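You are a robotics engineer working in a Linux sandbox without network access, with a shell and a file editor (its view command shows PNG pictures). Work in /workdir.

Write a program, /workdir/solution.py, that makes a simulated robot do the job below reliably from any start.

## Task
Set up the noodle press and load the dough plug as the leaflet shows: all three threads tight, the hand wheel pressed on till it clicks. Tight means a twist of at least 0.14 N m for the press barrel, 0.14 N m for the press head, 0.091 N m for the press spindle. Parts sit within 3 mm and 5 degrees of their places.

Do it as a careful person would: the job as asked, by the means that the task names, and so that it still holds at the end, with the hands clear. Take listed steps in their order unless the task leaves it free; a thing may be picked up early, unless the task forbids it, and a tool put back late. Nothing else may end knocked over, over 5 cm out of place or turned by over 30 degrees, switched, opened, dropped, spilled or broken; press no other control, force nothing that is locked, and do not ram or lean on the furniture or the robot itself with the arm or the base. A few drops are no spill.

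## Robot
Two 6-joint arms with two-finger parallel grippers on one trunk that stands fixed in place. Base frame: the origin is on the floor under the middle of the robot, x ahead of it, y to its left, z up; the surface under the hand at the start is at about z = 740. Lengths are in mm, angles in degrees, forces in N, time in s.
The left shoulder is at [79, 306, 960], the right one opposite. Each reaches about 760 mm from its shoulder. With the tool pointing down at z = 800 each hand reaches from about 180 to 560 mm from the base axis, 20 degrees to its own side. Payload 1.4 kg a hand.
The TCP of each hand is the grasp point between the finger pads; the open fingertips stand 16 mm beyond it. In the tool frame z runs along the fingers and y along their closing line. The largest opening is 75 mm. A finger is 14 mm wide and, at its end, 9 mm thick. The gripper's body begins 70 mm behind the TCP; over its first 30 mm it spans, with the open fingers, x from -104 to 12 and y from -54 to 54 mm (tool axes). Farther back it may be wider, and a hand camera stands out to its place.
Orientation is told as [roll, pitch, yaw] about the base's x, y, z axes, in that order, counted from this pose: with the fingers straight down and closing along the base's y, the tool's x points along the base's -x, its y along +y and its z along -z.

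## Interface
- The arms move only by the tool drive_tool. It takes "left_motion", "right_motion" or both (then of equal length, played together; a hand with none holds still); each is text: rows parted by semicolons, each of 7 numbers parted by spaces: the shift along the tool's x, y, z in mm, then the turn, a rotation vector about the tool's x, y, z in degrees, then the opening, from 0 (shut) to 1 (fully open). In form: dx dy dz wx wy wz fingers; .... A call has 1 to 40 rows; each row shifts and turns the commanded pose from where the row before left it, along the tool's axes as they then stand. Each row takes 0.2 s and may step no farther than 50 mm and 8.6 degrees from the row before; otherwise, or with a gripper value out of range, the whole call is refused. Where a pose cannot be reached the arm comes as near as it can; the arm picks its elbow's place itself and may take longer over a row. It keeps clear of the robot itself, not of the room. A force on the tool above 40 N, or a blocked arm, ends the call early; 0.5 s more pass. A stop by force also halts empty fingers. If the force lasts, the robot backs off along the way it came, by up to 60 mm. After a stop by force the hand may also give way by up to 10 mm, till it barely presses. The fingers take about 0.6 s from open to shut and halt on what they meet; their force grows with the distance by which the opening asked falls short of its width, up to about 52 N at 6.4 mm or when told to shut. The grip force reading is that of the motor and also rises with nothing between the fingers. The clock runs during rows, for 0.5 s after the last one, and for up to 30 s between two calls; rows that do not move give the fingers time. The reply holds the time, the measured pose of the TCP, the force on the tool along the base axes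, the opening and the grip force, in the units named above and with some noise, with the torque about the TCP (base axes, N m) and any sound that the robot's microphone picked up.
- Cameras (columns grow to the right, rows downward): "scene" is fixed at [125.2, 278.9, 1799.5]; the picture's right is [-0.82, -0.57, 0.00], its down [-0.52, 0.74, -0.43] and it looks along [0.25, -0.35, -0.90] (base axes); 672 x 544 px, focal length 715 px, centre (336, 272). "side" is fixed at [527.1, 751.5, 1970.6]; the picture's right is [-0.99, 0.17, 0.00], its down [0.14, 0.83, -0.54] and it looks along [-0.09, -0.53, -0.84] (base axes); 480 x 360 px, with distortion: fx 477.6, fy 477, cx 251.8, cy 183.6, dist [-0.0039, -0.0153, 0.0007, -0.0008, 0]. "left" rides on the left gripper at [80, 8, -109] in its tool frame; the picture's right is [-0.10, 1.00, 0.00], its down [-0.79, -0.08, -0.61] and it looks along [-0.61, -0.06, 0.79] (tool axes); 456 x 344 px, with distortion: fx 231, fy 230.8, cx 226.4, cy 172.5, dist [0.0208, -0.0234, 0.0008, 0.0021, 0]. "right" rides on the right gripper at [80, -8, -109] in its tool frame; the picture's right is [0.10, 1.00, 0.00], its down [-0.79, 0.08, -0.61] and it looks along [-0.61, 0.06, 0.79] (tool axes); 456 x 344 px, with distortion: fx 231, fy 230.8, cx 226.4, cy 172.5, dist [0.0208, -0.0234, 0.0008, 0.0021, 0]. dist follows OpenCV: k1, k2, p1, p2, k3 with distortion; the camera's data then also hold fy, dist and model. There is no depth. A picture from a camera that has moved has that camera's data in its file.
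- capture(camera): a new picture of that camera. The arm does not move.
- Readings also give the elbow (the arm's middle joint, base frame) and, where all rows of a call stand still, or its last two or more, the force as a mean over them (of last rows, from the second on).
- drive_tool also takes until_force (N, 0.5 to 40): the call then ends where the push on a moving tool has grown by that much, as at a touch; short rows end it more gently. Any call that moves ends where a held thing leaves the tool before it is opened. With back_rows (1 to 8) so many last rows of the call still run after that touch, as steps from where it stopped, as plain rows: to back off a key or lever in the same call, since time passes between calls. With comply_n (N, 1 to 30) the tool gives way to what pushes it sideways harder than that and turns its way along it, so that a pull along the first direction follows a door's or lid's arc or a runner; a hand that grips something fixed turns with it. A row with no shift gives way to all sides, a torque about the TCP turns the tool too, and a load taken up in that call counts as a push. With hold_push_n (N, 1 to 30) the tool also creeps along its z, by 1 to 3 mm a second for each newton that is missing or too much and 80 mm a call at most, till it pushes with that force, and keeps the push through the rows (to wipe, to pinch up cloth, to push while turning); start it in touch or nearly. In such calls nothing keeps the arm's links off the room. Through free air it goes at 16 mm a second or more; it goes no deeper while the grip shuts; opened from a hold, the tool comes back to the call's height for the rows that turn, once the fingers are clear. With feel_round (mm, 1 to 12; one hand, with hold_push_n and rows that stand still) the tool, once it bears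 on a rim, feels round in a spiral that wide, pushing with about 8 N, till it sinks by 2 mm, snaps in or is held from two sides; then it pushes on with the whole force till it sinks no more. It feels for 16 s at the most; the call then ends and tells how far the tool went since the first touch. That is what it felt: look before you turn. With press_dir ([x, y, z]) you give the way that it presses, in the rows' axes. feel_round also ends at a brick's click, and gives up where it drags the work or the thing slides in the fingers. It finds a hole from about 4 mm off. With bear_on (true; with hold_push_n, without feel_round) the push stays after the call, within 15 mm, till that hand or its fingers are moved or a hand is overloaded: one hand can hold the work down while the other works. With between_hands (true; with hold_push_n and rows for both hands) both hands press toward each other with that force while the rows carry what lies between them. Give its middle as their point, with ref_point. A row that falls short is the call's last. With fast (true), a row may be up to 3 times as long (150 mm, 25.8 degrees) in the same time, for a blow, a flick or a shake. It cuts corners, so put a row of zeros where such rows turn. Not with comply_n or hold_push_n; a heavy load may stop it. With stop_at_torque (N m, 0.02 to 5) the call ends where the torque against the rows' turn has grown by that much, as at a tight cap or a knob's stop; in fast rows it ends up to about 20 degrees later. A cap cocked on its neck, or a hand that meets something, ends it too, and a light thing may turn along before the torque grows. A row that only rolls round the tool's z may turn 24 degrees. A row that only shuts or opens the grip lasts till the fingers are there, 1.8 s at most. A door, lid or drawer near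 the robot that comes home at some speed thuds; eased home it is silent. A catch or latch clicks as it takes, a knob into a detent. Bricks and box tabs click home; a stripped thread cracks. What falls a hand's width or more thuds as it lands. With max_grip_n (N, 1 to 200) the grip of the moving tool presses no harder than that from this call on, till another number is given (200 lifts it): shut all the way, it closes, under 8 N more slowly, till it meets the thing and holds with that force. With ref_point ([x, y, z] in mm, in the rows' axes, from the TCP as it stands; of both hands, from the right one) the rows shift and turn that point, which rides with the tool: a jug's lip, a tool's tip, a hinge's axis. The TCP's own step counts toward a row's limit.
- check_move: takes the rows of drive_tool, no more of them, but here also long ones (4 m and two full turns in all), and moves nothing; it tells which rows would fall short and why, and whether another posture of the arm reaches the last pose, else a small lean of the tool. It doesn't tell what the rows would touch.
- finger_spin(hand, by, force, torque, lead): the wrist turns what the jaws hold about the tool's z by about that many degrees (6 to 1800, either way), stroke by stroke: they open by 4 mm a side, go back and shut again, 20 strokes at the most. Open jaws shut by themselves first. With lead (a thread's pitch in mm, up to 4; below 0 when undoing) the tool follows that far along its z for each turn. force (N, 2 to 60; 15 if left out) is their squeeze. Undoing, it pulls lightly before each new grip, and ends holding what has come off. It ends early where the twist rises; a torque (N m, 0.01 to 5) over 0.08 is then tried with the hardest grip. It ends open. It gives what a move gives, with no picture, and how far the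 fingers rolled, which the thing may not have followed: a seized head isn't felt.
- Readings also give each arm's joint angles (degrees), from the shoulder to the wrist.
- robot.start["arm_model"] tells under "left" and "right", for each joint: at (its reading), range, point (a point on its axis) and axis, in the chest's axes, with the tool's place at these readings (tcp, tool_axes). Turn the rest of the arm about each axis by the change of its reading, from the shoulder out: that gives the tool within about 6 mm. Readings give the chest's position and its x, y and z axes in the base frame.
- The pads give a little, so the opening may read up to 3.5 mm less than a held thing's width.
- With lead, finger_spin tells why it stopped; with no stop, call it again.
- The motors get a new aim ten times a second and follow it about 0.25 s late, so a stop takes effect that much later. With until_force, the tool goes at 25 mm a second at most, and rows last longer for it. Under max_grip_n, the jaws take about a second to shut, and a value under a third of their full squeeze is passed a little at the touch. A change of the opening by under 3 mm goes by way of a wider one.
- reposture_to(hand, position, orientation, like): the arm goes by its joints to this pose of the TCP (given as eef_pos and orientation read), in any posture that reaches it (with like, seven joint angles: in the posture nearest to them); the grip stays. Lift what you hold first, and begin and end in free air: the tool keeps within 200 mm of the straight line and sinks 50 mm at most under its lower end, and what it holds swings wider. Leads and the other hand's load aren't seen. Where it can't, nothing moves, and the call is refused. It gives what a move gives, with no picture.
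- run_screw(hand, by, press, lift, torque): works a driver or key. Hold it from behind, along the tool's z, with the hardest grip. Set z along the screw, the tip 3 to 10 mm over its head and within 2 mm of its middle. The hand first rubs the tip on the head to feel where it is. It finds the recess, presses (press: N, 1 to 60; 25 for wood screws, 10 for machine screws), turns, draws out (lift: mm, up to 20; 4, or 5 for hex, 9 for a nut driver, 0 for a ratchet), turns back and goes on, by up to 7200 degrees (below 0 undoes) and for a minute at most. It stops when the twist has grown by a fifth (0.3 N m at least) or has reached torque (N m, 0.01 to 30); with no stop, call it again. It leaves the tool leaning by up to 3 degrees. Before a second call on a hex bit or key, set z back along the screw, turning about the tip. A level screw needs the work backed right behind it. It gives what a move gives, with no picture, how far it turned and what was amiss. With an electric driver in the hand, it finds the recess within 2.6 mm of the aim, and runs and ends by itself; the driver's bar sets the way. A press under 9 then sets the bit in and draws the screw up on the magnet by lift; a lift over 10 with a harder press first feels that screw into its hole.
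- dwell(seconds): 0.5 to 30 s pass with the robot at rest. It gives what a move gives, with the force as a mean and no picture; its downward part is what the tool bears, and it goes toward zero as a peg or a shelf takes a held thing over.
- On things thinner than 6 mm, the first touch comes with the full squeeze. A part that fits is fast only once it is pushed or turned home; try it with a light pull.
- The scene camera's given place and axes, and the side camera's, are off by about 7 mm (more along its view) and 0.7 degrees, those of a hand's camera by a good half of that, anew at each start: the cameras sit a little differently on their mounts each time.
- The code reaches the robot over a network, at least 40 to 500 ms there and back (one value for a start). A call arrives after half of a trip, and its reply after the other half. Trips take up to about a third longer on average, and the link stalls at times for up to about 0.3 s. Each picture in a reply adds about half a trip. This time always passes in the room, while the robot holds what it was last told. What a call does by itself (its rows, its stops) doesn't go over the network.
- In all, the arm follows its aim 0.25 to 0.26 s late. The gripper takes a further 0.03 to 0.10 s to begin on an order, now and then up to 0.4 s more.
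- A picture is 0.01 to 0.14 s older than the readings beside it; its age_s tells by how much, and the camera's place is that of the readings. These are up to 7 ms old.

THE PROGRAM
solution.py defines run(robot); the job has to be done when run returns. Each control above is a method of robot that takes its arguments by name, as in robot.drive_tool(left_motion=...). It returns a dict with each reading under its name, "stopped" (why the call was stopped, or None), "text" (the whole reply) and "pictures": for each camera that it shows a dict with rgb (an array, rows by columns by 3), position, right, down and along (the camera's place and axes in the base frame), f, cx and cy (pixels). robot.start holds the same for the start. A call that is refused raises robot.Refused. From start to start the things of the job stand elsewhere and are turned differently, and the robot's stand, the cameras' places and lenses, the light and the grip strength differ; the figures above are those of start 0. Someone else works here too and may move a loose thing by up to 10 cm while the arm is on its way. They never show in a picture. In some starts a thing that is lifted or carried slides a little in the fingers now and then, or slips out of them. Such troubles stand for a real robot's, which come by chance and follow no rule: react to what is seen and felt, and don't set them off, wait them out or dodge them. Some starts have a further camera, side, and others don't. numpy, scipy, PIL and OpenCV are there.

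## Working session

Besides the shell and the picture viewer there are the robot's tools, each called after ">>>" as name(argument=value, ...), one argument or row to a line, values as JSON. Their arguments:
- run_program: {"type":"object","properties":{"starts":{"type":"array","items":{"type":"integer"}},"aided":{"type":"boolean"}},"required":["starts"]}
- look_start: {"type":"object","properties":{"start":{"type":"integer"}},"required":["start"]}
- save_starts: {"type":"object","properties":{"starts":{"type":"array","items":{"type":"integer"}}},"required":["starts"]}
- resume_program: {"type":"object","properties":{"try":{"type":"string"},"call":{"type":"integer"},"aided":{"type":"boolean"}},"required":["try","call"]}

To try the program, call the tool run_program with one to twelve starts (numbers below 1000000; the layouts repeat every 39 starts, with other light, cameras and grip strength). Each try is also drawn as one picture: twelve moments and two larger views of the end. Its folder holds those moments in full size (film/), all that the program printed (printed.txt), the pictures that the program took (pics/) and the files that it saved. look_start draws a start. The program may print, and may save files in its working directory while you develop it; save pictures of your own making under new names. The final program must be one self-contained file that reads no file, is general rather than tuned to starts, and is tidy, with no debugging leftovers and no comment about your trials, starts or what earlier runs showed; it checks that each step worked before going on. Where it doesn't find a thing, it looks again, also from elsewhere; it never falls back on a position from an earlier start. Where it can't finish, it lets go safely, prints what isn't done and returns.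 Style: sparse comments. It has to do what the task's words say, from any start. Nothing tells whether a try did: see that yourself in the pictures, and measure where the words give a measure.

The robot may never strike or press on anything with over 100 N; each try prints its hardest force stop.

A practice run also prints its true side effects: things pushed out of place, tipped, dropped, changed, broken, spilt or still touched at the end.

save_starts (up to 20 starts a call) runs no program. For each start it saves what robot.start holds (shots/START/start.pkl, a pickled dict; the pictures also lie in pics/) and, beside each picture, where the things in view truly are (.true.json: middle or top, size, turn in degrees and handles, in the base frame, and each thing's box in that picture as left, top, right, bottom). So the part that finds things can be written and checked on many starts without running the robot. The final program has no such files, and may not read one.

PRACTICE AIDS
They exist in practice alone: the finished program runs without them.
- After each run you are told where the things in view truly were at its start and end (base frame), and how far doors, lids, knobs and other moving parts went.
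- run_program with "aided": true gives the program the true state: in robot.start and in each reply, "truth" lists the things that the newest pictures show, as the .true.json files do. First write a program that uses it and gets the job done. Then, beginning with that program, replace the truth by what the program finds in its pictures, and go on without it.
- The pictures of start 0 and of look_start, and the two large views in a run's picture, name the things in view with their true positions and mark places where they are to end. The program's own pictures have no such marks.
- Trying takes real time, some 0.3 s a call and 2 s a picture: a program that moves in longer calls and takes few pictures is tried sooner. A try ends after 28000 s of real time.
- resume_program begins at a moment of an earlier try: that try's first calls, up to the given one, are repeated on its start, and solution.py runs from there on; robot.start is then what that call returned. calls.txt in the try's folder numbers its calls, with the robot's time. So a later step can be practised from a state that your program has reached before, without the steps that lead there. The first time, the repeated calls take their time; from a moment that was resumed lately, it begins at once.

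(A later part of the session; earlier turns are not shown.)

```bash
cd /workdir; ls; ls src dev tmp runs; wc -l src/*.py; cat build.py; cat dev/hook.py
```

```text
build.py
dev
mont.py
pics
press.py
runs
shots
solution.py
src
start0
tmp
dev:
__pycache__
arm.py
calib.py
data.py
ex.py
fake.py
hand.py
hook.py
kin.py
lib.py
replay.py
shapefit.py
shapes.py
vis.py

runs:
003_start7
004_start0
005_start1
005_start3
006_start1
006_start12
006_start19
006_start3
007_start10
007_start3
008_start3
009_start3
010_start3
011_start3
012_start3
013_start3
014_start3
015_start3
016_start3
017_start3
018_start3
019_start3
020_start3
021_start0
021_start12
021_start15
021_start19
021_start2
021_start21
021_start25
021_start28
021_start31
021_start36
021_start5
021_start8
022_start5
023_start114
023_start17
023_start25
023_start26
023_start70
023_start86

src:
a_geometry.py
b_shapes.py
c_vision.py
d_arm.py
e_scene.py
f_finding.py
g_plan.py
h_job.py

tmp:
X.pkl
cal.pkl
cal.py
err.py
err2.py
fing.pkl
fing.py
fr.py
g.py
k.py
lay.py
m.png
m1.png
obs.py
reach.py
s0.png
s0l.png
show.py
stat.py
t.py
t2.py
t3.py
  110 src/a_geometry.py
  118 src/b_shapes.py
  177 src/c_vision.py
  233 src/d_arm.py
  121 src/e_scene.py
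  240 src/f_finding.py
  124 src/g_plan.py
  245 src/h_job.py
 1368 total
import glob,sys
src=''.join(open(f).read() for f in sorted(glob.glob('/workdir/src/*.py')))
open('/workdir/press.py','w').write(src)
open('/workdir/solution.py','w').write(src+''.join(open('/workdir/dev/%s.py'%n).read() for n in sys.argv[1:]))


# ---- development hook (not part of the final program) ----
import pickle, traceback, time
np.set_printoptions(suppress=True, precision=2, linewidth=200)
KEEP = {}
class Logged:
    def __init__(s, robot):
        s.robot, s.start, s.Refused, s.log = robot, robot.start, robot.Refused, []
        s.note('start', {}, robot.start)
    def note(s, name, k, r):
        s.log.append(dict(name=name, k=k, r={**r, 'pictures': {c: {a: b for a, b in p.items() if a != 'rgb' or name == 'start' and c in ('left', 'right')} for c, p in r.get('pictures', {}).items()}}))
    def __getattr__(s, name):
        def f(**k):
            r = getattr(s.robot, name)(**k); s.note(name, k, r); return r
        return f
_run = run
def run(robot):
    L = KEEP['robot'] = Logged(robot); t0 = time.process_time()
    try: _run(L)
    except Exception: print(traceback.format_exc()[-1200:])
    finally:
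        pickle.dump(L.log, open('log.pkl', 'wb'))
        pickle.dump({k: v for k, v in KEEP.items() if k not in ('robot', 'job')}, open('keep.pkl', 'wb'))
        print('cpu %.0f calls %d' % (time.process_time() - t0, len(L.log)))
```

```bash
cd /workdir; cat src/a_geometry.py src/b_shapes.py src/c_vision.py
```

```text
"""Sets up the noodle press and loads the dough plug, guided by the two hand cameras.

Poses are 4x4 matrices in the base frame. Lengths are in mm, angles in degrees.
"""
import itertools
import math
from dataclasses import dataclass

import cv2
import numpy as np
from scipy.signal import fftconvolve
from scipy.sparse.csgraph import dijkstra

TABLE = 740.0


class Trouble(Exception):
    """A step did not work out."""


# Geometry

def shift(x=0.0, y=0.0, z=0.0):
    return np.array([[1.0, 0, 0, x], [0, 1, 0, y], [0, 0, 1, z], [0, 0, 0, 1]])


def cos_sin(angle):
    return math.cos(math.radians(angle)), math.sin(math.radians(angle))


def rx(angle):
    c, s = cos_sin(angle)
    return np.array([[1.0, 0, 0, 0], [0, c, -s, 0], [0, s, c, 0], [0, 0, 0, 1]])


def ry(angle):
    c, s = cos_sin(angle)
    return np.array([[c, 0, s, 0], [0, 1.0, 0, 0], [-s, 0, c, 0], [0, 0, 0, 1]])


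def rz(angle):
    c, s = cos_sin(angle)
    return np.array([[c, -s, 0, 0], [s, c, 0, 0], [0, 0, 1.0, 0], [0, 0, 0, 1]])


def pose(axes, origin):
    result = shift(*origin)
    result[:3, :3] = axes
    return result


def inv(a):
    return pose(a[:3, :3].T, -a[:3, :3].T @ a[:3, 3])


def apply(a, points):
    return np.asarray(points) @ a[:3, :3].T + a[:3, 3]


def twist(step):
    """The pose given by a shift and a rotation vector."""
    return pose(cv2.Rodrigues(np.radians(np.asarray(step[3:], float)))[0], step[:3])


def untwist(a):
    return np.concatenate([a[:3, 3], np.degrees(cv2.Rodrigues(a[:3, :3])[0].ravel())])


def blend(a, b, share):
    return a @ twist(share * untwist(inv(a) @ b))


def norm(v):
    return np.linalg.norm(v, axis=-1)


def unit(v):
    return v / (norm(v)[..., None] + 1e-12)


def angle_of(x, y):
    return math.degrees(math.atan2(y, x))


def heading(a):
    return angle_of(a[0, 0], a[1, 0])


def lean(a):
    return angle_of(a[2, 2], norm(a[:2, 2]))


def upright(a):
    return shift(*a[:3, 3]) @ rz(heading(a))


def apart(a, b):
    return norm(a[:2, 3] - b[:2, 3])


def circle(radius, count, phase=0.0):
    angles = np.radians(phase + np.arange(count) * 360 / count)
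    return np.c_[radius * np.cos(angles), radius * np.sin(angles)]


def hand(yaw, tilt=0.0, roll=0.0):
    """Fingers down, then tilted so that they point a little toward yaw."""
    return rz(yaw) @ ry(-tilt) @ rx(roll) @ ry(180)


# Shapes

SOFT = "soft"


class Shape:
    """Turned bodies (x, y, profile) and flat slabs (outline, bottom, top).

    A profile runs up the outside and down the inside as (r, z); a SOFT corner shows no edge.
    """

    def __init__(self, bodies, slabs=(), posts=(), period=0):
        self.period = period
        self.slabs = [(np.array(outline, float), low, high) for outline, low, high in slabs]
        self.cones = np.array([[x, y, *a[:2], *b[:2]]
                               for x, y, profile in bodies for a, b in zip(profile, profile[1:])], float)
        rows = []
        for x, y, profile in bodies:
            for r, z in (corner for corner in profile if len(corner) == 2 and corner[0] > 0):
                rows += [[x + r * c, y + r * s, z, -s, c, 0, 0, 0, 0]
                         for c, s in circle(1, int(np.clip(r * 2.5, 16, 130)), 1)]
        for outline, low, high in self.slabs:
            for a, b in zip(outline, np.roll(outline, -1, 0)):
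                count, (c, s) = int(norm(b - a) / 3) + 1, unit(b - a)
                for x, y in a + (b - a) * (np.arange(count)[:, None] + 0.5) / count:
                    rows += [[x, y, high, c, s, 0, -s, c, 0], [x, y, low, c, s, 0, s, -c, 0]]
        self.points, self.tangents, self.facing = np.hsplit(np.array(rows), 3)
        rising = self.cones[self.cones[:, 5] > self.cones[:, 3]]
        self.flanks = np.array([[*cone, (i + 0.5) / count, side] for cone in rising
                                for count in [int((cone[5] - cone[3]) / 2)]
                                for i in range(count) for side in (1, -1)])
        self.posts = np.array([[x, y, max(r0, r1), z0, z1] for x, y, r0, z0, r1, z1 in rising] + list(posts))
        self.height = self.posts[:, 4].max()
        self.radius = (norm(self.posts[:, :2]) + self.posts[:, 2]).max()
        self.hull = np.array([[x + u, y + v, z] for x, y, r, *levels in self.posts
                              for u, v in circle(r, int(r / 4) + 3) for z in levels])

    def edges(self, eye):
        """Points and tangents of the corners and of the outline as seen from the eye."""
        x, y, r0, z0, r1, z1, share, side = self.flanks.T
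        r, z = r0 + (r1 - r0) * share, z0 + (z1 - z0) * share
        graze = (r + (r1 - r0) / (z1 - z0) * (eye[2] - z)) / np.hypot(eye[0] - x, eye[1] - y)
        a = np.arctan2(eye[1] - y, eye[0] - x) + side * np.arccos(np.clip(graze, -1, 1))
        points = np.c_[x + r * np.cos(a), y + r * np.sin(a), z]
        tangents = unit(np.c_[(r1 - r0) * np.cos(a), (r1 - r0) * np.sin(a), z1 - z0])
        shown = np.r_[((eye - self.points) * self.facing).sum(1) >= 0, abs(graze) < 0.9]
        return np.vstack([self.points, points])[shown], np.vstack([self.tangents, tangents])[shown]

    def hides(self, points, eye, near=0.6):
        """Which of the points the shape hides from the eye."""
        rays = unit(eye - points)
        x, y, r0, z0, r1, z1 = self.cones.T
        px, py, pz = points[:, :1] - x, points[:, 1:2] - y, points[:, 2:]
        dx, dy, dz = np.hsplit(rays, 3)
        flat = z0 == z1
        slope = (r1 - r0) / np.where(flat, 1, z1 - z0)
        r = r0 + slope * (pz - z0)
        a, b = dx * dx + dy * dy - (slope * dz) ** 2, px * dx + py * dy - r * slope * dz
        with np.errstate(all="ignore"):
            root = np.sqrt(b * b - a * (px * px + py * py - r * r))
            t = (z0 - pz) / dz
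            r = np.hypot(px + t * dx, py + t * dy)
            hit = flat & (t > near) & ((r - r0) * (r - r1) <= 0)
            for t in ((root - b) / a, (-root - b) / a):
                hit |= ~flat & (t > near) & ((pz + t * dz - z0) * (pz + t * dz - z1) <= 0)
            hit = hit.any(1)
            for outline, _, high in self.slabs:
                t = (high - points[:, 2]) / rays[:, 2]
                p = (points + t[:, None] * rays)[:, None, :2] - outline
                e = np.roll(outline, -1, 0) - outline
                crossed = (p[..., 1] * (p[..., 1] - e[:, 1]) < 0) & (p[..., 0] < e[:, 0] * p[..., 1] / e[:, 1])
                hit |= (t > near) & (crossed.sum(1) % 2 == 1)
        return hit


def turned(*profile):
    return Shape([(0, 0, profile)])


def box(x0, x1, half):
    return np.array([[x0, -half], [x1, -half], [x1, half], [x0, half]], float)


SOCKETS = circle(66, 3)
RACK_HOLES = np.array([[-75, 0], [-25, 0], [25, 0], [75, 0]])
SHAPES = {
    "foot": Shape(
        [(0, 0, [(85, 0, SOFT), (85, 12), (83, 14, SOFT), (36, 14, SOFT), (36, 18), (32.5, 18),
                 (32.5, 14, SOFT), (0, 14)])]
        + [(x, y, [(11.7, 14), (11.7, 32), (7.8, 32, SOFT), (6.3, 30.6), (6.3, 14, SOFT)]) for x, y in SOCKETS],
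        period=120),
    "dish": turned((31, 0), (45.5, 27.7), (28, 5.4), (0, 5.4)),
    "leg": turned((6, 0), (6, 76), (4.4, 76, SOFT), (4.4, 83, SOFT), (2, 89), (0, 89)),
    "cradle": Shape(
        [(0, 0, [(30, 0), (30, 8), (24.8, 8, SOFT), (24.8, 17), (21.5, 17), (21.5, 7.5, SOFT), (16.8, 7.5),
                 (16.8, 0, SOFT)])]
        + [(x, y, [(12, 0), (12, 8), (4.9, 8), (4.9, 0, SOFT)]) for x, y in SOCKETS],
        [(box(28, 58, 8) @ rz(angle)[:2, :2], 0, 8) for angle in (0, 120, 240)],
        [(x, y, 11, 0, 8) for x, y in circle(42, 3)], period=120),
    "die": turned((20, 0, SOFT), (21, 1), (21, 17), (20, 18, SOFT), (0, 18)),
    "barrel": turned((29, 0), (29, 15), (24.5, 15), (24.5, 77), (21.6, 77), (21.6, 5, SOFT)),
    "plug": turned((17, 0, SOFT), (19, 4), (19, 36), (15, 40), (0, 40)),
    "piston": turned((21, 0), (21, 11), (9, 11), (9, 28.5), (0, 30)),
    "head": turned((29, 0), (29, 24.2), (11, 24.2), (11, 34), (6.4, 34), (5.1, 32.5), (5.1, 20, SOFT)),
    "spindle": turned((4.6, 0), (4.6, 29, SOFT), (13, 29), (13, 43), (4.45, 43), (4.45, 51, SOFT), (3.2, 55),
                      (0, 55)),
    "wheel": Shape(
        [(0, 0, [(10, 0, SOFT), (10, 14, SOFT)])],
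        [(circle(1, 48) * (26.3 - 2 * np.cos(np.arange(48) * np.pi / 4))[:, None], 14.15, 22.55)],
        [(0, 0, 28, 14, 27)], period=60),
    "rack": Shape(
        [(x, y, [(6.5, 20, SOFT), (7, 26)]) for x, y in RACK_HOLES], [(box(-100.5, 100.5, 30.3), 0, 26)],
        [(x, 0, 32, 0, 26) for x in range(-72, 73, 24)] + [(x, y, 9, 0, 26) for x, y in box(-93, 93, 23)],
        period=180),
    "saucer": turned((30, 0, SOFT), (50, 14), (32, 4, SOFT), (0, 4)),
}


# Vision

FINGER_CORNERS = np.array([
    [[-43.8, 2.1, -30.1], [-8.75, 0.2, 10.45], [4.55, 0.8, 16.35], [7.4, 2.6, 12.8], [8.15, 7.05, -15.05],
     [7.6, 22.95, -51.55], [3.95, 25.65, -69.25]],
    [[-53.8, 1.85, -42.25], [-6.9, -0.85, 11.9], [4.7, 0.05, 16.0], [7.8, 1.35, 12.2], [8.05, 5.95, -14.6],
     [8.25, 23.2, -56.2], [6.65, 24.55, -64.75]]])
PALM_CORNERS = np.array([[9, -57, -67], [9, 57, -67]])


class Fingers:
    """The outline of the fingers in their hand's picture, in the tool frame."""

    def __init__(self, side, width):
        self.corners = (FINGER_CORNERS + [0, width / 2, 0]) * [[[1, side, 1]], [[1, -side, 1]]]
        self.rows = np.array([[*point, *unit(b - a)] for finger in self.corners
                              for a, b, count in zip(finger, finger[1:], (22, 7, 2, 10, 30, 12))
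                              for point in a + (b - a) * np.linspace(0.1, 0.9, count)[:, None]])

    def edges(self, _eye):
        return self.rows[:, :3], self.rows[:, 3:]

    def hides(self, points, _eye):
        return np.zeros(len(points), bool)


@dataclass
class Fit:
    """A shape's pose in the camera frame, how sure it is, and how much of the outline was met."""
    pose: np.ndarray
    information: np.ndarray
    quality: float = 0.0
    count: int = 0

    def merit(self):
        return self.quality * min(1, self.count / 30)


def camera_pose(picture):
    u, _, vt = np.linalg.svd(np.c_[picture["right"], picture["down"], picture["along"]])
    return pose(u @ vt, picture["position"])


def certainty(*spreads):
    return np.diag(1 / np.array(spreads, float) ** 2)


class View:
    """One picture of a hand camera."""

    def __init__(self, arm, picture):
        self.arm, self.rgb = arm, picture["rgb"]
        self.joints = inverse(arm.side, camera_pose(picture) @ inv(arm.given_mount))
        self.fingers = Fingers(arm.side, arm.read("grip_width"))
        self.focal = np.array([picture["f"], picture.get("fy", picture["f"])])
        self.centre = np.array([picture["cx"], picture["cy"]])
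        self.distortion = np.array(picture.get("dist", np.zeros(5)), float)
        self.size = np.array(self.rgb.shape[1::-1])
        self.image = cv2.GaussianBlur(np.sqrt(self.rgb.astype(np.float32) + 8) * 20, (0, 0), 0.6)
        self.mask_fingers()

    @property
    def pose(self):
        return self.arm.tool(self.joints) @ self.arm.mount

    def mask_fingers(self):
        mask = np.zeros(self.rgb.shape[:2], np.uint8)
        for corners in (*self.fingers.corners, PALM_CORNERS):
            top = self.project(apply(inv(self.arm.mount), corners))
            outline = np.vstack([top, [[top[-1, 0], len(mask)], [top[0, 0], len(mask)]]])
            cv2.fillPoly(mask, [np.round(outline).astype(np.int32)], 1)
        self.mask = cv2.dilate(mask, np.ones((5, 5), np.uint8))

    def project(self, points):
        p = points[..., :2] / np.maximum(points[..., 2:], 1)
        r = np.minimum((p * p).sum(-1, keepdims=True), 2.5)
        k1, k2, p1, p2, k3 = self.distortion[:5]
        p = p * (1 + r * (k1 + r * (k2 + r * k3))) + 2 * p[..., :1] * p[..., 1:] * [p1, p2] + (r + 2 * p * p) * [p2, p1]
        return p * self.focal + self.centre

    def outline(self, shape, at, others=()):
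        """The visible edge points of a shape at a pose in the camera frame, their pixels and normals."""
        eye = inv(at)[:3, 3]
        points, tangents = shape.edges(eye)
        seen = apply(at, points)
        pixels = self.project(seen)
        shown = ((pixels > 3) & (pixels < self.size - 4)).all(1) & (seen[:, 2] > 20)
        if shape is not self.fingers:
            u, v = np.round(pixels[shown]).astype(int).T
            shown[shown] = (self.mask[v, u] == 0) | (apply(self.arm.mount, seen[shown])[:, 0] > 11)
        shown[shown] = ~shape.hides(points[shown], eye)
        for other, place in others:
            back = inv(place)
            shown[shown] = ~other.hides(apply(back, seen[shown]), back[:3, 3], 1.5)
        along = self.project(seen[shown] + 0.1 * tangents[shown] @ at[:3, :3].T) - pixels[shown]
        return points[shown], pixels[shown], unit(along)[:, ::-1] * [1, -1]

    def crossings(self, pixels, normals, reach):
        """Offsets and strengths of the picture's edges along the normals."""
        steps = np.arange(-reach - 1, reach + 1.1, 0.5)
        line, along = pixels[:, None] + steps[:, None] * normals[:, None], normals[:, None, ::-1] * [1, -1]
        colours = sum(cv2.remap(self.image, np.float32(line + k * along), None, cv2.INTER_CUBIC,
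                                borderMode=cv2.BORDER_REPLICATE) for k in (-1.2, 0, 1.2)) / 3
        change = norm(colours[:, 2:] - colours[:, :-2])
        before, here, after = change[:, :-2], change[:, 1:-1], change[:, 2:]
        peak = (here > before) & (here >= after)
        offsets = steps[2:-2] + 0.25 * peak * (before - after) / np.where(peak, before - 2 * here + after, -1)
        return offsets, peak * here ** 2 / (here ** 2 + 25) * np.sqrt(here / (here + 20))

    def fit(self, shape, expected, prior, others=(), start=None, widths=(3, 2, 1.3, 0.9, 0.7)):
        """Moves a shape's outline onto the edges of the picture."""
        at = expected if start is None else start
        for width in widths:
            points, pixels, normals = self.outline(shape, at, others)
            if len(points) < 8:
                return Fit(expected, np.zeros((6, 6)))
            offsets, strengths = self.crossings(pixels, normals, int(2.5 * width + 1.5))
            seen = apply(at, points)
            slopes = np.stack([((self.project(seen + 0.1 * axis) - pixels) * normals).sum(1) * 10
                               for axis in at[:3, :3].T], 1)
            jacobian = np.c_[slopes, np.radians(np.cross(points, slopes))]
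            pull, step = prior @ untwist(inv(expected) @ at), np.zeros(6)
            for _ in range(5):
                likely = strengths * np.exp(-0.5 * ((offsets - (jacobian @ step)[:, None]) / width) ** 2)
                total = likely.sum(1) + 1e-12
                met = total / (total + 0.08)
                weighted = jacobian.T * met / max(width, 1) ** 2
                information = weighted @ jacobian
                step = np.linalg.solve(information + prior, weighted @ ((likely * offsets).sum(1) / total) - pull)
            at = at @ twist(step)
        return Fit(at, information, met.mean(), len(points))


class Chart:
    """A top view of part of the table, merged from pictures at any height above it."""
    CELL = 2.5

    def __init__(self, views, low, high):
        self.views, self.layers = views, {}
        self.grid = np.stack(np.meshgrid(*[np.arange(a, b, self.CELL) for a, b in zip(low, high)]), -1)

    def layer(self, height):
        """Edges (as complex numbers of twice their angle), colours and how well each cell was seen."""
        if height not in self.layers:
            edges, colours, total = 0, 0, 1e-6
            for view in self.views:
                back = inv(view.pose)
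                seen = self.grid @ back[:3, :2].T + apply(back, [0, 0, TABLE + height])
                pixels = np.float32(view.project(seen))
                image = cv2.remap(view.image, pixels, None, cv2.INTER_LINEAR, borderMode=cv2.BORDER_REPLICATE)
                shown = cv2.erode(cv2.remap(1 - view.mask, pixels, None, cv2.INTER_NEAREST), np.ones((3, 3)))
                weight = np.float32(shown * (seen[..., 2] > 20) * (300 / norm(seen)) ** 4)
                slope = (cv2.Sobel(image, -1, 1, 0) + 1j * cv2.Sobel(image, -1, 0, 1)) / 8
                edge = (slope * slope).sum(2)
                edges = edges + weight * edge / (abs(edge) + 3 * np.sqrt(abs(edge)) + 6)
                colours = colours + weight[..., None] * 2 * np.log(image / view.arm.table_colour)
                total = total + weight
            self.layers[height] = edges / total, colours / total[..., None], total
        return self.layers[height]

    def gather(self, values, points, weights):
        """For each cell, the weighted sum of the values at these offsets from it."""
        cells = np.round(np.asarray(points) / self.CELL).astype(int)
        half = abs(cells).max()
        kernel = np.zeros((2 * half + 1, 2 * half + 1), np.result_type(weights, np.float32))
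        np.add.at(kernel, (half - cells[:, 1], half - cells[:, 0]), weights)
        return fftconvolve(values, kernel, "same").real

    def peaks(self, score, count, spacing):
        found, score = [], score.copy()
        for _ in range(count):
            cell = np.unravel_index(score.argmax(), score.shape)
            found.append(cell)
            score[norm(self.grid - self.grid[cell]) < spacing] = -np.inf
        return found
```

```bash
cd /workdir; cat src/d_arm.py src/e_scene.py
```

```text
# Arms

JOINT_LOW = np.array([-146, -86, 22, -86, 4, -116])
JOINT_HIGH = np.array([171, 116, 158, 86, 176, 116])
BIAS_LIMIT = np.array([2.0, 2.5, 2.5, 5, 5, 5])
ERROR_SPREAD = np.array([1, 1, 1, 2, 2, 4, 0.6, 0.6, 0.6, 6, 6, 4, 0.7, 0.7, 0.4, 0.6, 0.6, 0.6, 0.12, 0.12, 0.12])
STIFFNESS = np.array([80, 80, 80, 10, 10, 10])  # N m per radian
FULL_OPENING = 75.0


def forward(side, q):
    return (shift(60, 300 * side, 960) @ rz(-side * q[0]) @ shift(20) @ ry(q[1]) @ shift(z=264) @ ry(q[2])
            @ shift(-60, 0, 245) @ ry(q[3]) @ shift(z=74.25) @ rx(side * (90 - q[4])) @ rz(-side * q[5])
            @ shift(44, 0, 166.05))


def inverse(side, tool):
    x, y, z = apply(tool, [-44, 0, -166.05]) - [60, 300 * side, 960]
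    swing = angle_of(x, y)
    rest = rz(-swing) @ tool
    pitch = angle_of(rest[2, 2], rest[0, 2]) % 360
    rest = ry(-pitch) @ rest
    bend = angle_of(rest[2, 2], -rest[1, 2])
    c, s = cos_sin(pitch)
    out, up, upper, fore = math.hypot(x, y) - 20 - 74.25 * s, z - 74.25 * c, 264, math.hypot(245, 60)
    cosine = (out ** 2 + up ** 2 - upper ** 2 - fore ** 2) / (2 * upper * fore)
    if abs(cosine) > 1:
        return None
    elbow = math.acos(cosine)
    q1 = angle_of(up, out) - angle_of(upper + fore * cosine, fore * math.sin(elbow))
    q2 = math.degrees(elbow) + angle_of(245, 60)
    return np.array([-side * swing, q1, q2, pitch - q1 - q2, 90 - side * bend, -side * heading(rx(-bend) @ rest)])


def hand_spheres(opening):
    """The gripper and its camera as spheres (x, y, z, radius) in the tool frame."""
    spheres = []
    for z in (16, 6, -6, -20, -36, -54, -70):
        back = np.interp(z, [-55, -30, 16], [-92, -43, -7])
        thickness = np.interp(z, [-55, -15, 16], [26, 13, 9])
        spheres += [(x, side * (opening / 2 + y), z, 0) for x in np.linspace(back, 8, int((8 - back) / 14) + 2)
                    for y in (0, thickness) for side in (1, -1)]
    spheres += [(x, y, -84, 14) for x in np.linspace(-88, -2, 6) for y in np.linspace(-40, 40, 5)]
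    spheres += [(-44, 0, -130, 38), (-44, 0, -175, 45), (80, 0, -109, 22), (45, 0, -112, 14)]
    return np.array(spheres, float)


def forearm_spheres(side, q):
    """The wrist's motor and the forearm as spheres in the tool frame."""
    wrist = shift(-44, 0, -166.05) @ rz(side * q[5]) @ rx(side * (q[4] - 90))
    forearm = wrist @ shift(z=-74.25) @ ry(-q[3])
    centres = [apply(wrist, [[-62, 0, 0], [-50, 0, -50]]), apply(forearm, [[0, 0, -z] for z in (0, 60, 120, 180)])]
    return np.c_[np.vstack(centres), np.full(6, 42)]


class Link:
    """The robot and its latest readings."""

    def __init__(self, robot):
        self.robot, self.latest, self.heard = robot, robot.start, []

    def call(self, name, **arguments):
        try:
            reply = getattr(self.robot, name)(**arguments)
        except self.robot.Refused as refusal:
            raise Trouble(f"the robot refused a move: {refusal}") from refusal
        if "left_eef_pos" in reply:
            self.latest = reply
        self.heard += [line for line in reply.get("text", "").splitlines() if line.startswith("heard")]
        return reply


class Arm:
    """One arm with a model of how far its tool truly lies from where the motors read it."""

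    def __init__(self, link, name):
        self.link, self.name, self.side = link, name, 1 if name == "left" else -1
        self.base, self.frame = shift(60, 300 * self.side), np.eye(4)
        self.command, self.bias, self.opening = self.reading(), np.zeros(6), self.read("grip_width")
        picture = link.latest["pictures"].get(name) or link.call("capture", camera=name)["pictures"][name]
        self.given_mount = self.finger_mount = inv(self.reading()) @ camera_pose(picture)
        self.table_colour, self.load, self.hold = np.ones(3), None, None
        self.set_errors(np.zeros(len(ERROR_SPREAD)))
        self.aim = self.joints()

    def read(self, key):
        return np.array(self.link.latest[f"{self.name}_{key}"], float)

    def reading(self):
        roll, pitch, yaw = self.read("orientation")
        return shift(*self.read("eef_pos")) @ rz(yaw) @ ry(pitch) @ rx(roll) @ ry(180)

    def joints(self):
        return inverse(self.side, self.reading())

    def set_errors(self, errors):
        """Joint offsets, sag, the offset of the arm's base and that of the camera."""
        self.errors = errors
        middle = shift(350, 50 * self.side, 800)
        self.stand = self.frame @ middle @ twist(errors[9:15]) @ inv(middle)
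        self.mount = self.finger_mount @ twist(errors[15:])

    def offsets(self, q):
        load = np.sin(np.radians(np.cumsum(q[1:4]) - [0, 14, 0])) - [0.6, 1, 0]
        upper, fore, wrist = (self.errors[6:9] + [0.3, 0.3, 0.4]) * load
        return self.errors[:6] + [0, upper + fore, fore, wrist, 0, 0]

    def tool(self, q=None):
        """The true pose of the tool at these joint readings, or now."""
        q = self.joints() if q is None else q
        return self.stand @ forward(self.side, q + self.offsets(q))

    def solve(self, tool, reserve=0):
        """The joint readings at which the tool truly has this pose, or None."""
        true = inverse(self.side, inv(self.stand) @ tool)
        if true is None:
            return None
        q = true - self.offsets(true - self.offsets(true))
        return q if (q > JOINT_LOW + reserve).all() and (q < JOINT_HIGH - reserve).all() else None

    def bearing(self, place):
        return angle_of(*(place - self.base)[:2, 3])

    def look(self):
        view = View(self, self.link.call("capture", camera=self.name)["pictures"][self.name])
        if self.load:
            self.load.place = self.tool(view.joints) @ self.hold
        return view

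    def fit_mount(self, views):
        """Finds how the camera sits on the hand from the fingers' outline."""
        at, prior, widths = inv(self.given_mount), certainty(3.5, 2.5, 4.5, 0.35, 0.35, 0.35), (7, 5, 4, 3, 2, 1.3, 1)
        for view in views:
            fit = view.fit(view.fingers, at, prior, widths=(*widths, 0.8))
            at, prior, widths = fit.pose, prior + fit.information, (1.3, 1)
        self.finger_mount = inv(at)
        self.set_errors(self.errors)
        for view in views:
            view.mask_fingers()

    def calibrate(self, sightings, place):
        """Fits the errors to sightings (view, fit) of the foot. Gives its place and the misfits."""
        def misfits(x):
            self.set_errors(x[:-3])
            there = place @ shift(*x[-3:-1]) @ rz(x[-1])
            gaps = [inv(view.pose @ fit.pose) @ there for view, fit in sightings]
            return np.array([untwist(gap @ rz(-120 * round(heading(gap) / 120))) for gap in gaps])

        noise = np.diag([0.3, 0.3, 0.3, 0.02, 0.02, 0.02])
        weights = np.array([fit.information @ np.linalg.inv(np.eye(6) + noise @ fit.information)
                            for _, fit in sightings])
        x, prior = np.r_[self.errors, 0, 0, 0], certainty(*ERROR_SPREAD, 50, 50, 50)
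        for tolerance in (1000, 200, 50, 12, 12, 12):
            errors = misfits(x)
            slopes = np.stack([(misfits(x + 0.01 * step) - errors) * 100 for step in np.eye(len(x))], 2)
            scores = np.einsum("ni,nij,nj->n", errors, weights, errors)
            weighted = np.einsum("nik,nij,n->nkj", slopes, weights, 1 / (1 + scores / tolerance))
            x = x - np.linalg.solve(prior + (weighted @ slopes).sum(0),
                                    prior @ x + np.einsum("nkj,nj->k", weighted, errors))
        self.set_errors(x[:-3])
        return place @ shift(*x[-3:-1]) @ rz(x[-1]), scores

    def play(self, rows, opening=None, **options):
        """Sends the arm through rows of joint readings. Gives the reason if it was stopped."""
        self.opening = min(self.opening if opening is None else opening, FULL_OPENING)
        for first in range(0, len(rows), 40):
            steps = []
            for q in rows[first:first + 40]:
                steps.append(np.round(untwist(inv(self.command) @ forward(self.side, q + self.bias)), 3))
                self.command, self.aim = self.command @ twist(steps[-1]), q
            text = ";".join(" ".join(f"{v:.3f}" for v in (*step, self.opening / FULL_OPENING)) for step in steps)
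            reply = self.link.call("drive_tool", **{f"{self.name}_motion": text}, **options)
            if reply["stopped"]:
                self.command, self.aim, self.bias = self.reading(), self.joints(), np.zeros(6)
                return reply["stopped"]
        return None

    def paced(self, path, pace):
        """Rows along a path of joint readings, about pace mm apart, easing in and out."""
        tools = [forward(self.side, q) for q in path]
        steps = np.array([untwist(inv(a) @ b) for a, b in zip(tools, tools[1:])])
        way = np.r_[0, np.cumsum(np.maximum(norm(steps[:, :3]) / pace, norm(steps[:, 3:]) / 7.5) + 1e-9)]
        rows = np.arange(int(way[-1]) + 3)
        marks = np.cumsum(np.minimum(1, np.minimum(rows + 0.8, rows[::-1] + 0.3) / 2))
        return list(np.stack([np.interp(marks / marks[-1] * way[-1], way, joint) for joint in np.array(path).T], 1))

    def reach(self, tool):
        q = self.solve(tool, -2)
        if q is None:
            raise Trouble("a move is out of reach")
        return q

    def follow(self, rows, opening=None):
        stopped = self.play(rows, opening)
        if stopped:
            raise Trouble(f"the {self.name} arm {stopped}")

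    def glide(self, goal, pace=15, rest=1):
        """Moves the tool along a straight line."""
        start = self.tool(self.aim)
        rows = self.paced([self.reach(blend(start, goal, share)) for share in np.linspace(0, 1, 9)], pace)
        self.follow(rows + rows[-1:] * rest)

    def rise(self, height, pace=15):
        self.glide(shift(z=height) @ self.tool(self.aim), pace, 2)

    def push(self, force):
        """How much farther the soft joints have to be sent for the tool to press down with this force."""
        height = self.tool(self.aim)[2, 3]
        levers = np.array([height - self.tool(self.aim + 0.01 * step)[2, 3] for step in np.eye(6)]) * 100
        return force * levers * np.degrees(1) ** 2 / 1000 / STIFFNESS

    def settle(self, tolerance=0.5):
        """Trims the command, within bounds, till the tool rests where it was sent. Gives what is left."""
        for attempt in range(7):
            left = untwist(inv(self.tool()) @ self.tool(self.aim))
            miss = max(norm(left[:3]), norm(left[3:]))
            if miss < tolerance or attempt == 6:
                return miss
            self.bias = np.clip(self.bias + 0.9 * (self.aim - self.joints()), -BIAS_LIMIT, BIAS_LIMIT)
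            self.follow([self.aim])

    def open(self, opening):
        self.load = None
        self.play([self.aim], opening)

    def shut(self, force):
        """Gives the width of what the fingers met."""
        self.play([self.aim], 0, max_grip_n=force)
        self.play([self.aim] * 2)
        return self.read("grip_width")


# The scene

TRAVEL_MARGIN = 22.0
LEAFLET_HALF_WIDTH, LEAFLET_HEIGHT, LEAFLET_LEAN = 210.0, 265.0, 36.0
ROBOT_POSTS = np.array([[60, 300, 62, 800, 1000], [60, -300, 62, 800, 1000], [0, 0, 80, 800, 1600]], float)
PARKED_POSTS = np.array([[280, 415, 105, 980, 1400], [140, 345, 60, 1000, 1400]], float)


class Thing:
    def __init__(self, kind, place, carrier=None):
        self.kind, self.shape, self.place, self.carrier = kind, SHAPES[kind], place, carrier


class Scene:
    """What is known to stand on the table. Till that is charted, all of its first 110 mm count as taken."""

    def __init__(self):
        self.things, self.leaflet, self.charted = [], shift(480, 0, TABLE), False
        self.low_walls, self.high_walls = np.array([-np.inf, -545.0]), np.array([700.0, 545.0])

    def make_room(self, place):
        """There may be a wall a hand's width beyond any part."""
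        self.low_walls = np.minimum(self.low_walls, place[:2, 3] - 92)
        self.high_walls = np.maximum(self.high_walls, place[:2, 3] + 92)

    def add(self, kind, place, carrier=None):
        self.things.append(Thing(kind, place, carrier))
        if kind != "saucer":
            self.make_room(place)
        return self.things[-1]

    def all(self, kind):
        return [thing for thing in self.things if thing.kind == kind]

    def move(self, thing, place):
        """Notes a thing's new place, and that of what it carries."""
        for rider in self.things:
            if rider.carrier is thing:
                self.move(rider, upright(place) @ inv(upright(thing.place)) @ rider.place)
        thing.place = place
        self.make_room(place)

    def is_taken(self, place, radius, own=None):
        return any((norm(apply(thing.place, thing.shape.posts[:, :3] * [1, 1, 0])[:, :2] - place[:2, 3])
                    < thing.shape.posts[:, 2] + radius).any() for thing in self.things if thing is not own)

    def gauge(self, arm, opening, skip=None, loaded=False, floor=TABLE - 5):
        """A function of the joints that tells how far the arm stays from everything."""
        rigid = hand_spheres(opening)
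        if loaded:
            rigid = np.vstack([rigid, np.pad(apply(arm.hold, arm.load.shape.hull), ((0, 0), (0, 1)))])
        posts = [ROBOT_POSTS, PARKED_POSTS * [1, -arm.side, 1, 1, 1]]
        for thing in (thing for thing in self.things if thing is not skip):
            x, y, r, low, high = thing.shape.posts.T
            bottoms = apply(thing.place, np.c_[x, y, low])
            posts.append(np.c_[bottoms[:, :2], r, bottoms[:, 2], bottoms[:, 2] + high - low])
        px, py, radii, low, high = np.vstack(posts).T
        floor, half_width = (floor, LEAFLET_HALF_WIDTH) if self.charted else (TABLE + 95, np.inf)
        to_leaflet, (c, s) = inv(self.leaflet), cos_sin(LEAFLET_LEAN)

        def gap(q):
            spheres = np.vstack([rigid, forearm_spheres(arm.side, q)])
            centres = apply(arm.tool(q), spheres[:, :3])
            x, y, z = np.hsplit(centres, 3)
            radial, axial = np.hypot(x - px, y - py) - radii, np.maximum(low - z, z - high)
            to_posts = np.where((radial > 0) & (axial > 0), np.hypot(radial, axial), np.maximum(radial, axial))
            to_posts[len(rigid):, :len(ROBOT_POSTS)] = np.inf
            u, v, w = apply(to_leaflet, centres).T
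            to_board = np.max([w * s - u * c, abs(v) - half_width, w - LEAFLET_HEIGHT], 0)
            to_platform = np.max([centres[:, 0] - 162, centres[:, 2] - 857, abs(centres[:, 1]) - 450], 0)
            to_walls = np.minimum(centres[:, :2] - self.low_walls, self.high_walls - centres[:, :2]).min(1)
            nearest = np.min([to_posts.min(1), to_board, to_platform, to_walls, centres[:, 2] - floor], 0)
            return (nearest - spheres[:, 3]).min()

        return gap

    def travel(self, arm, goal, opening=None):
        gap = self.gauge(arm, max(arm.opening, opening or 0), arm.load, bool(arm.load), TABLE + 15)
        stops = route(arm, arm.aim, goal, gap)
        arm.bias = np.zeros(6)
        arm.follow([row for a, b in zip(stops, stops[1:]) for row in arm.paced(np.linspace(a, b, 9), 40)]
                   + [goal] * 3, opening)

    def park(self, arm):
        goal = arm.reach(arm.base @ rz(28 * arm.side) @ shift(215, 0, 1000) @ hand(0))
        if norm(goal - arm.aim) > 12:
            self.travel(arm, goal)


def route(arm, start, goal, gap):
    """Joint readings from start to goal, between which the arm can move straight in its joints."""
    ends = [(arm.tool(q)[:3, 3], gap(q) - 1.5) for q in (start, goal)]

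    def is_clear(q):
        here = arm.tool(q)[:3, 3]
        return gap(q) > min(TRAVEL_MARGIN, *(room + 0.15 * norm(here - end) for end, room in ends))

    detours = [q + [0, -back, fold, back - fold + pitch, 0, 0] for q in (start, (start + goal) / 2, goal)
               for back in (0, 7, 15, 25, 40, 55) for fold in (-40, -22, -10, 0, 12, 28) for pitch in (0, -25)]
    nodes = np.array([start, goal] + [q for q in detours if (q > JOINT_LOW).all() and (q < JOINT_HIGH).all()
                                      and is_clear(q)])
    lengths = norm((nodes[:, None] - nodes) * [7, 7, 6, 4, 3, 2])
    costs, checked = lengths + 60, set()
    for _ in range(1500):
        before = dijkstra(costs, indices=1, return_predecessors=True)[1]
        if before[0] < 0:
            break
        path = [0]
        while path[-1] != 1:
            path.append(before[path[-1]])
        for a, b in (edge for edge in zip(path, path[1:]) if edge not in checked):
            shares = sorted(np.linspace(0, 1, int(lengths[a, b] / 14) + 3)[1:-1], key=lambda share: abs(share - 0.5))
            if not all(is_clear(nodes[a] + share * (nodes[b] - nodes[a])) for share in shares):
                costs[a, b] = costs[b, a] = 0
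                break
            checked.add((a, b))
        else:
            return nodes[path]
    raise Trouble("there is no free way")
```

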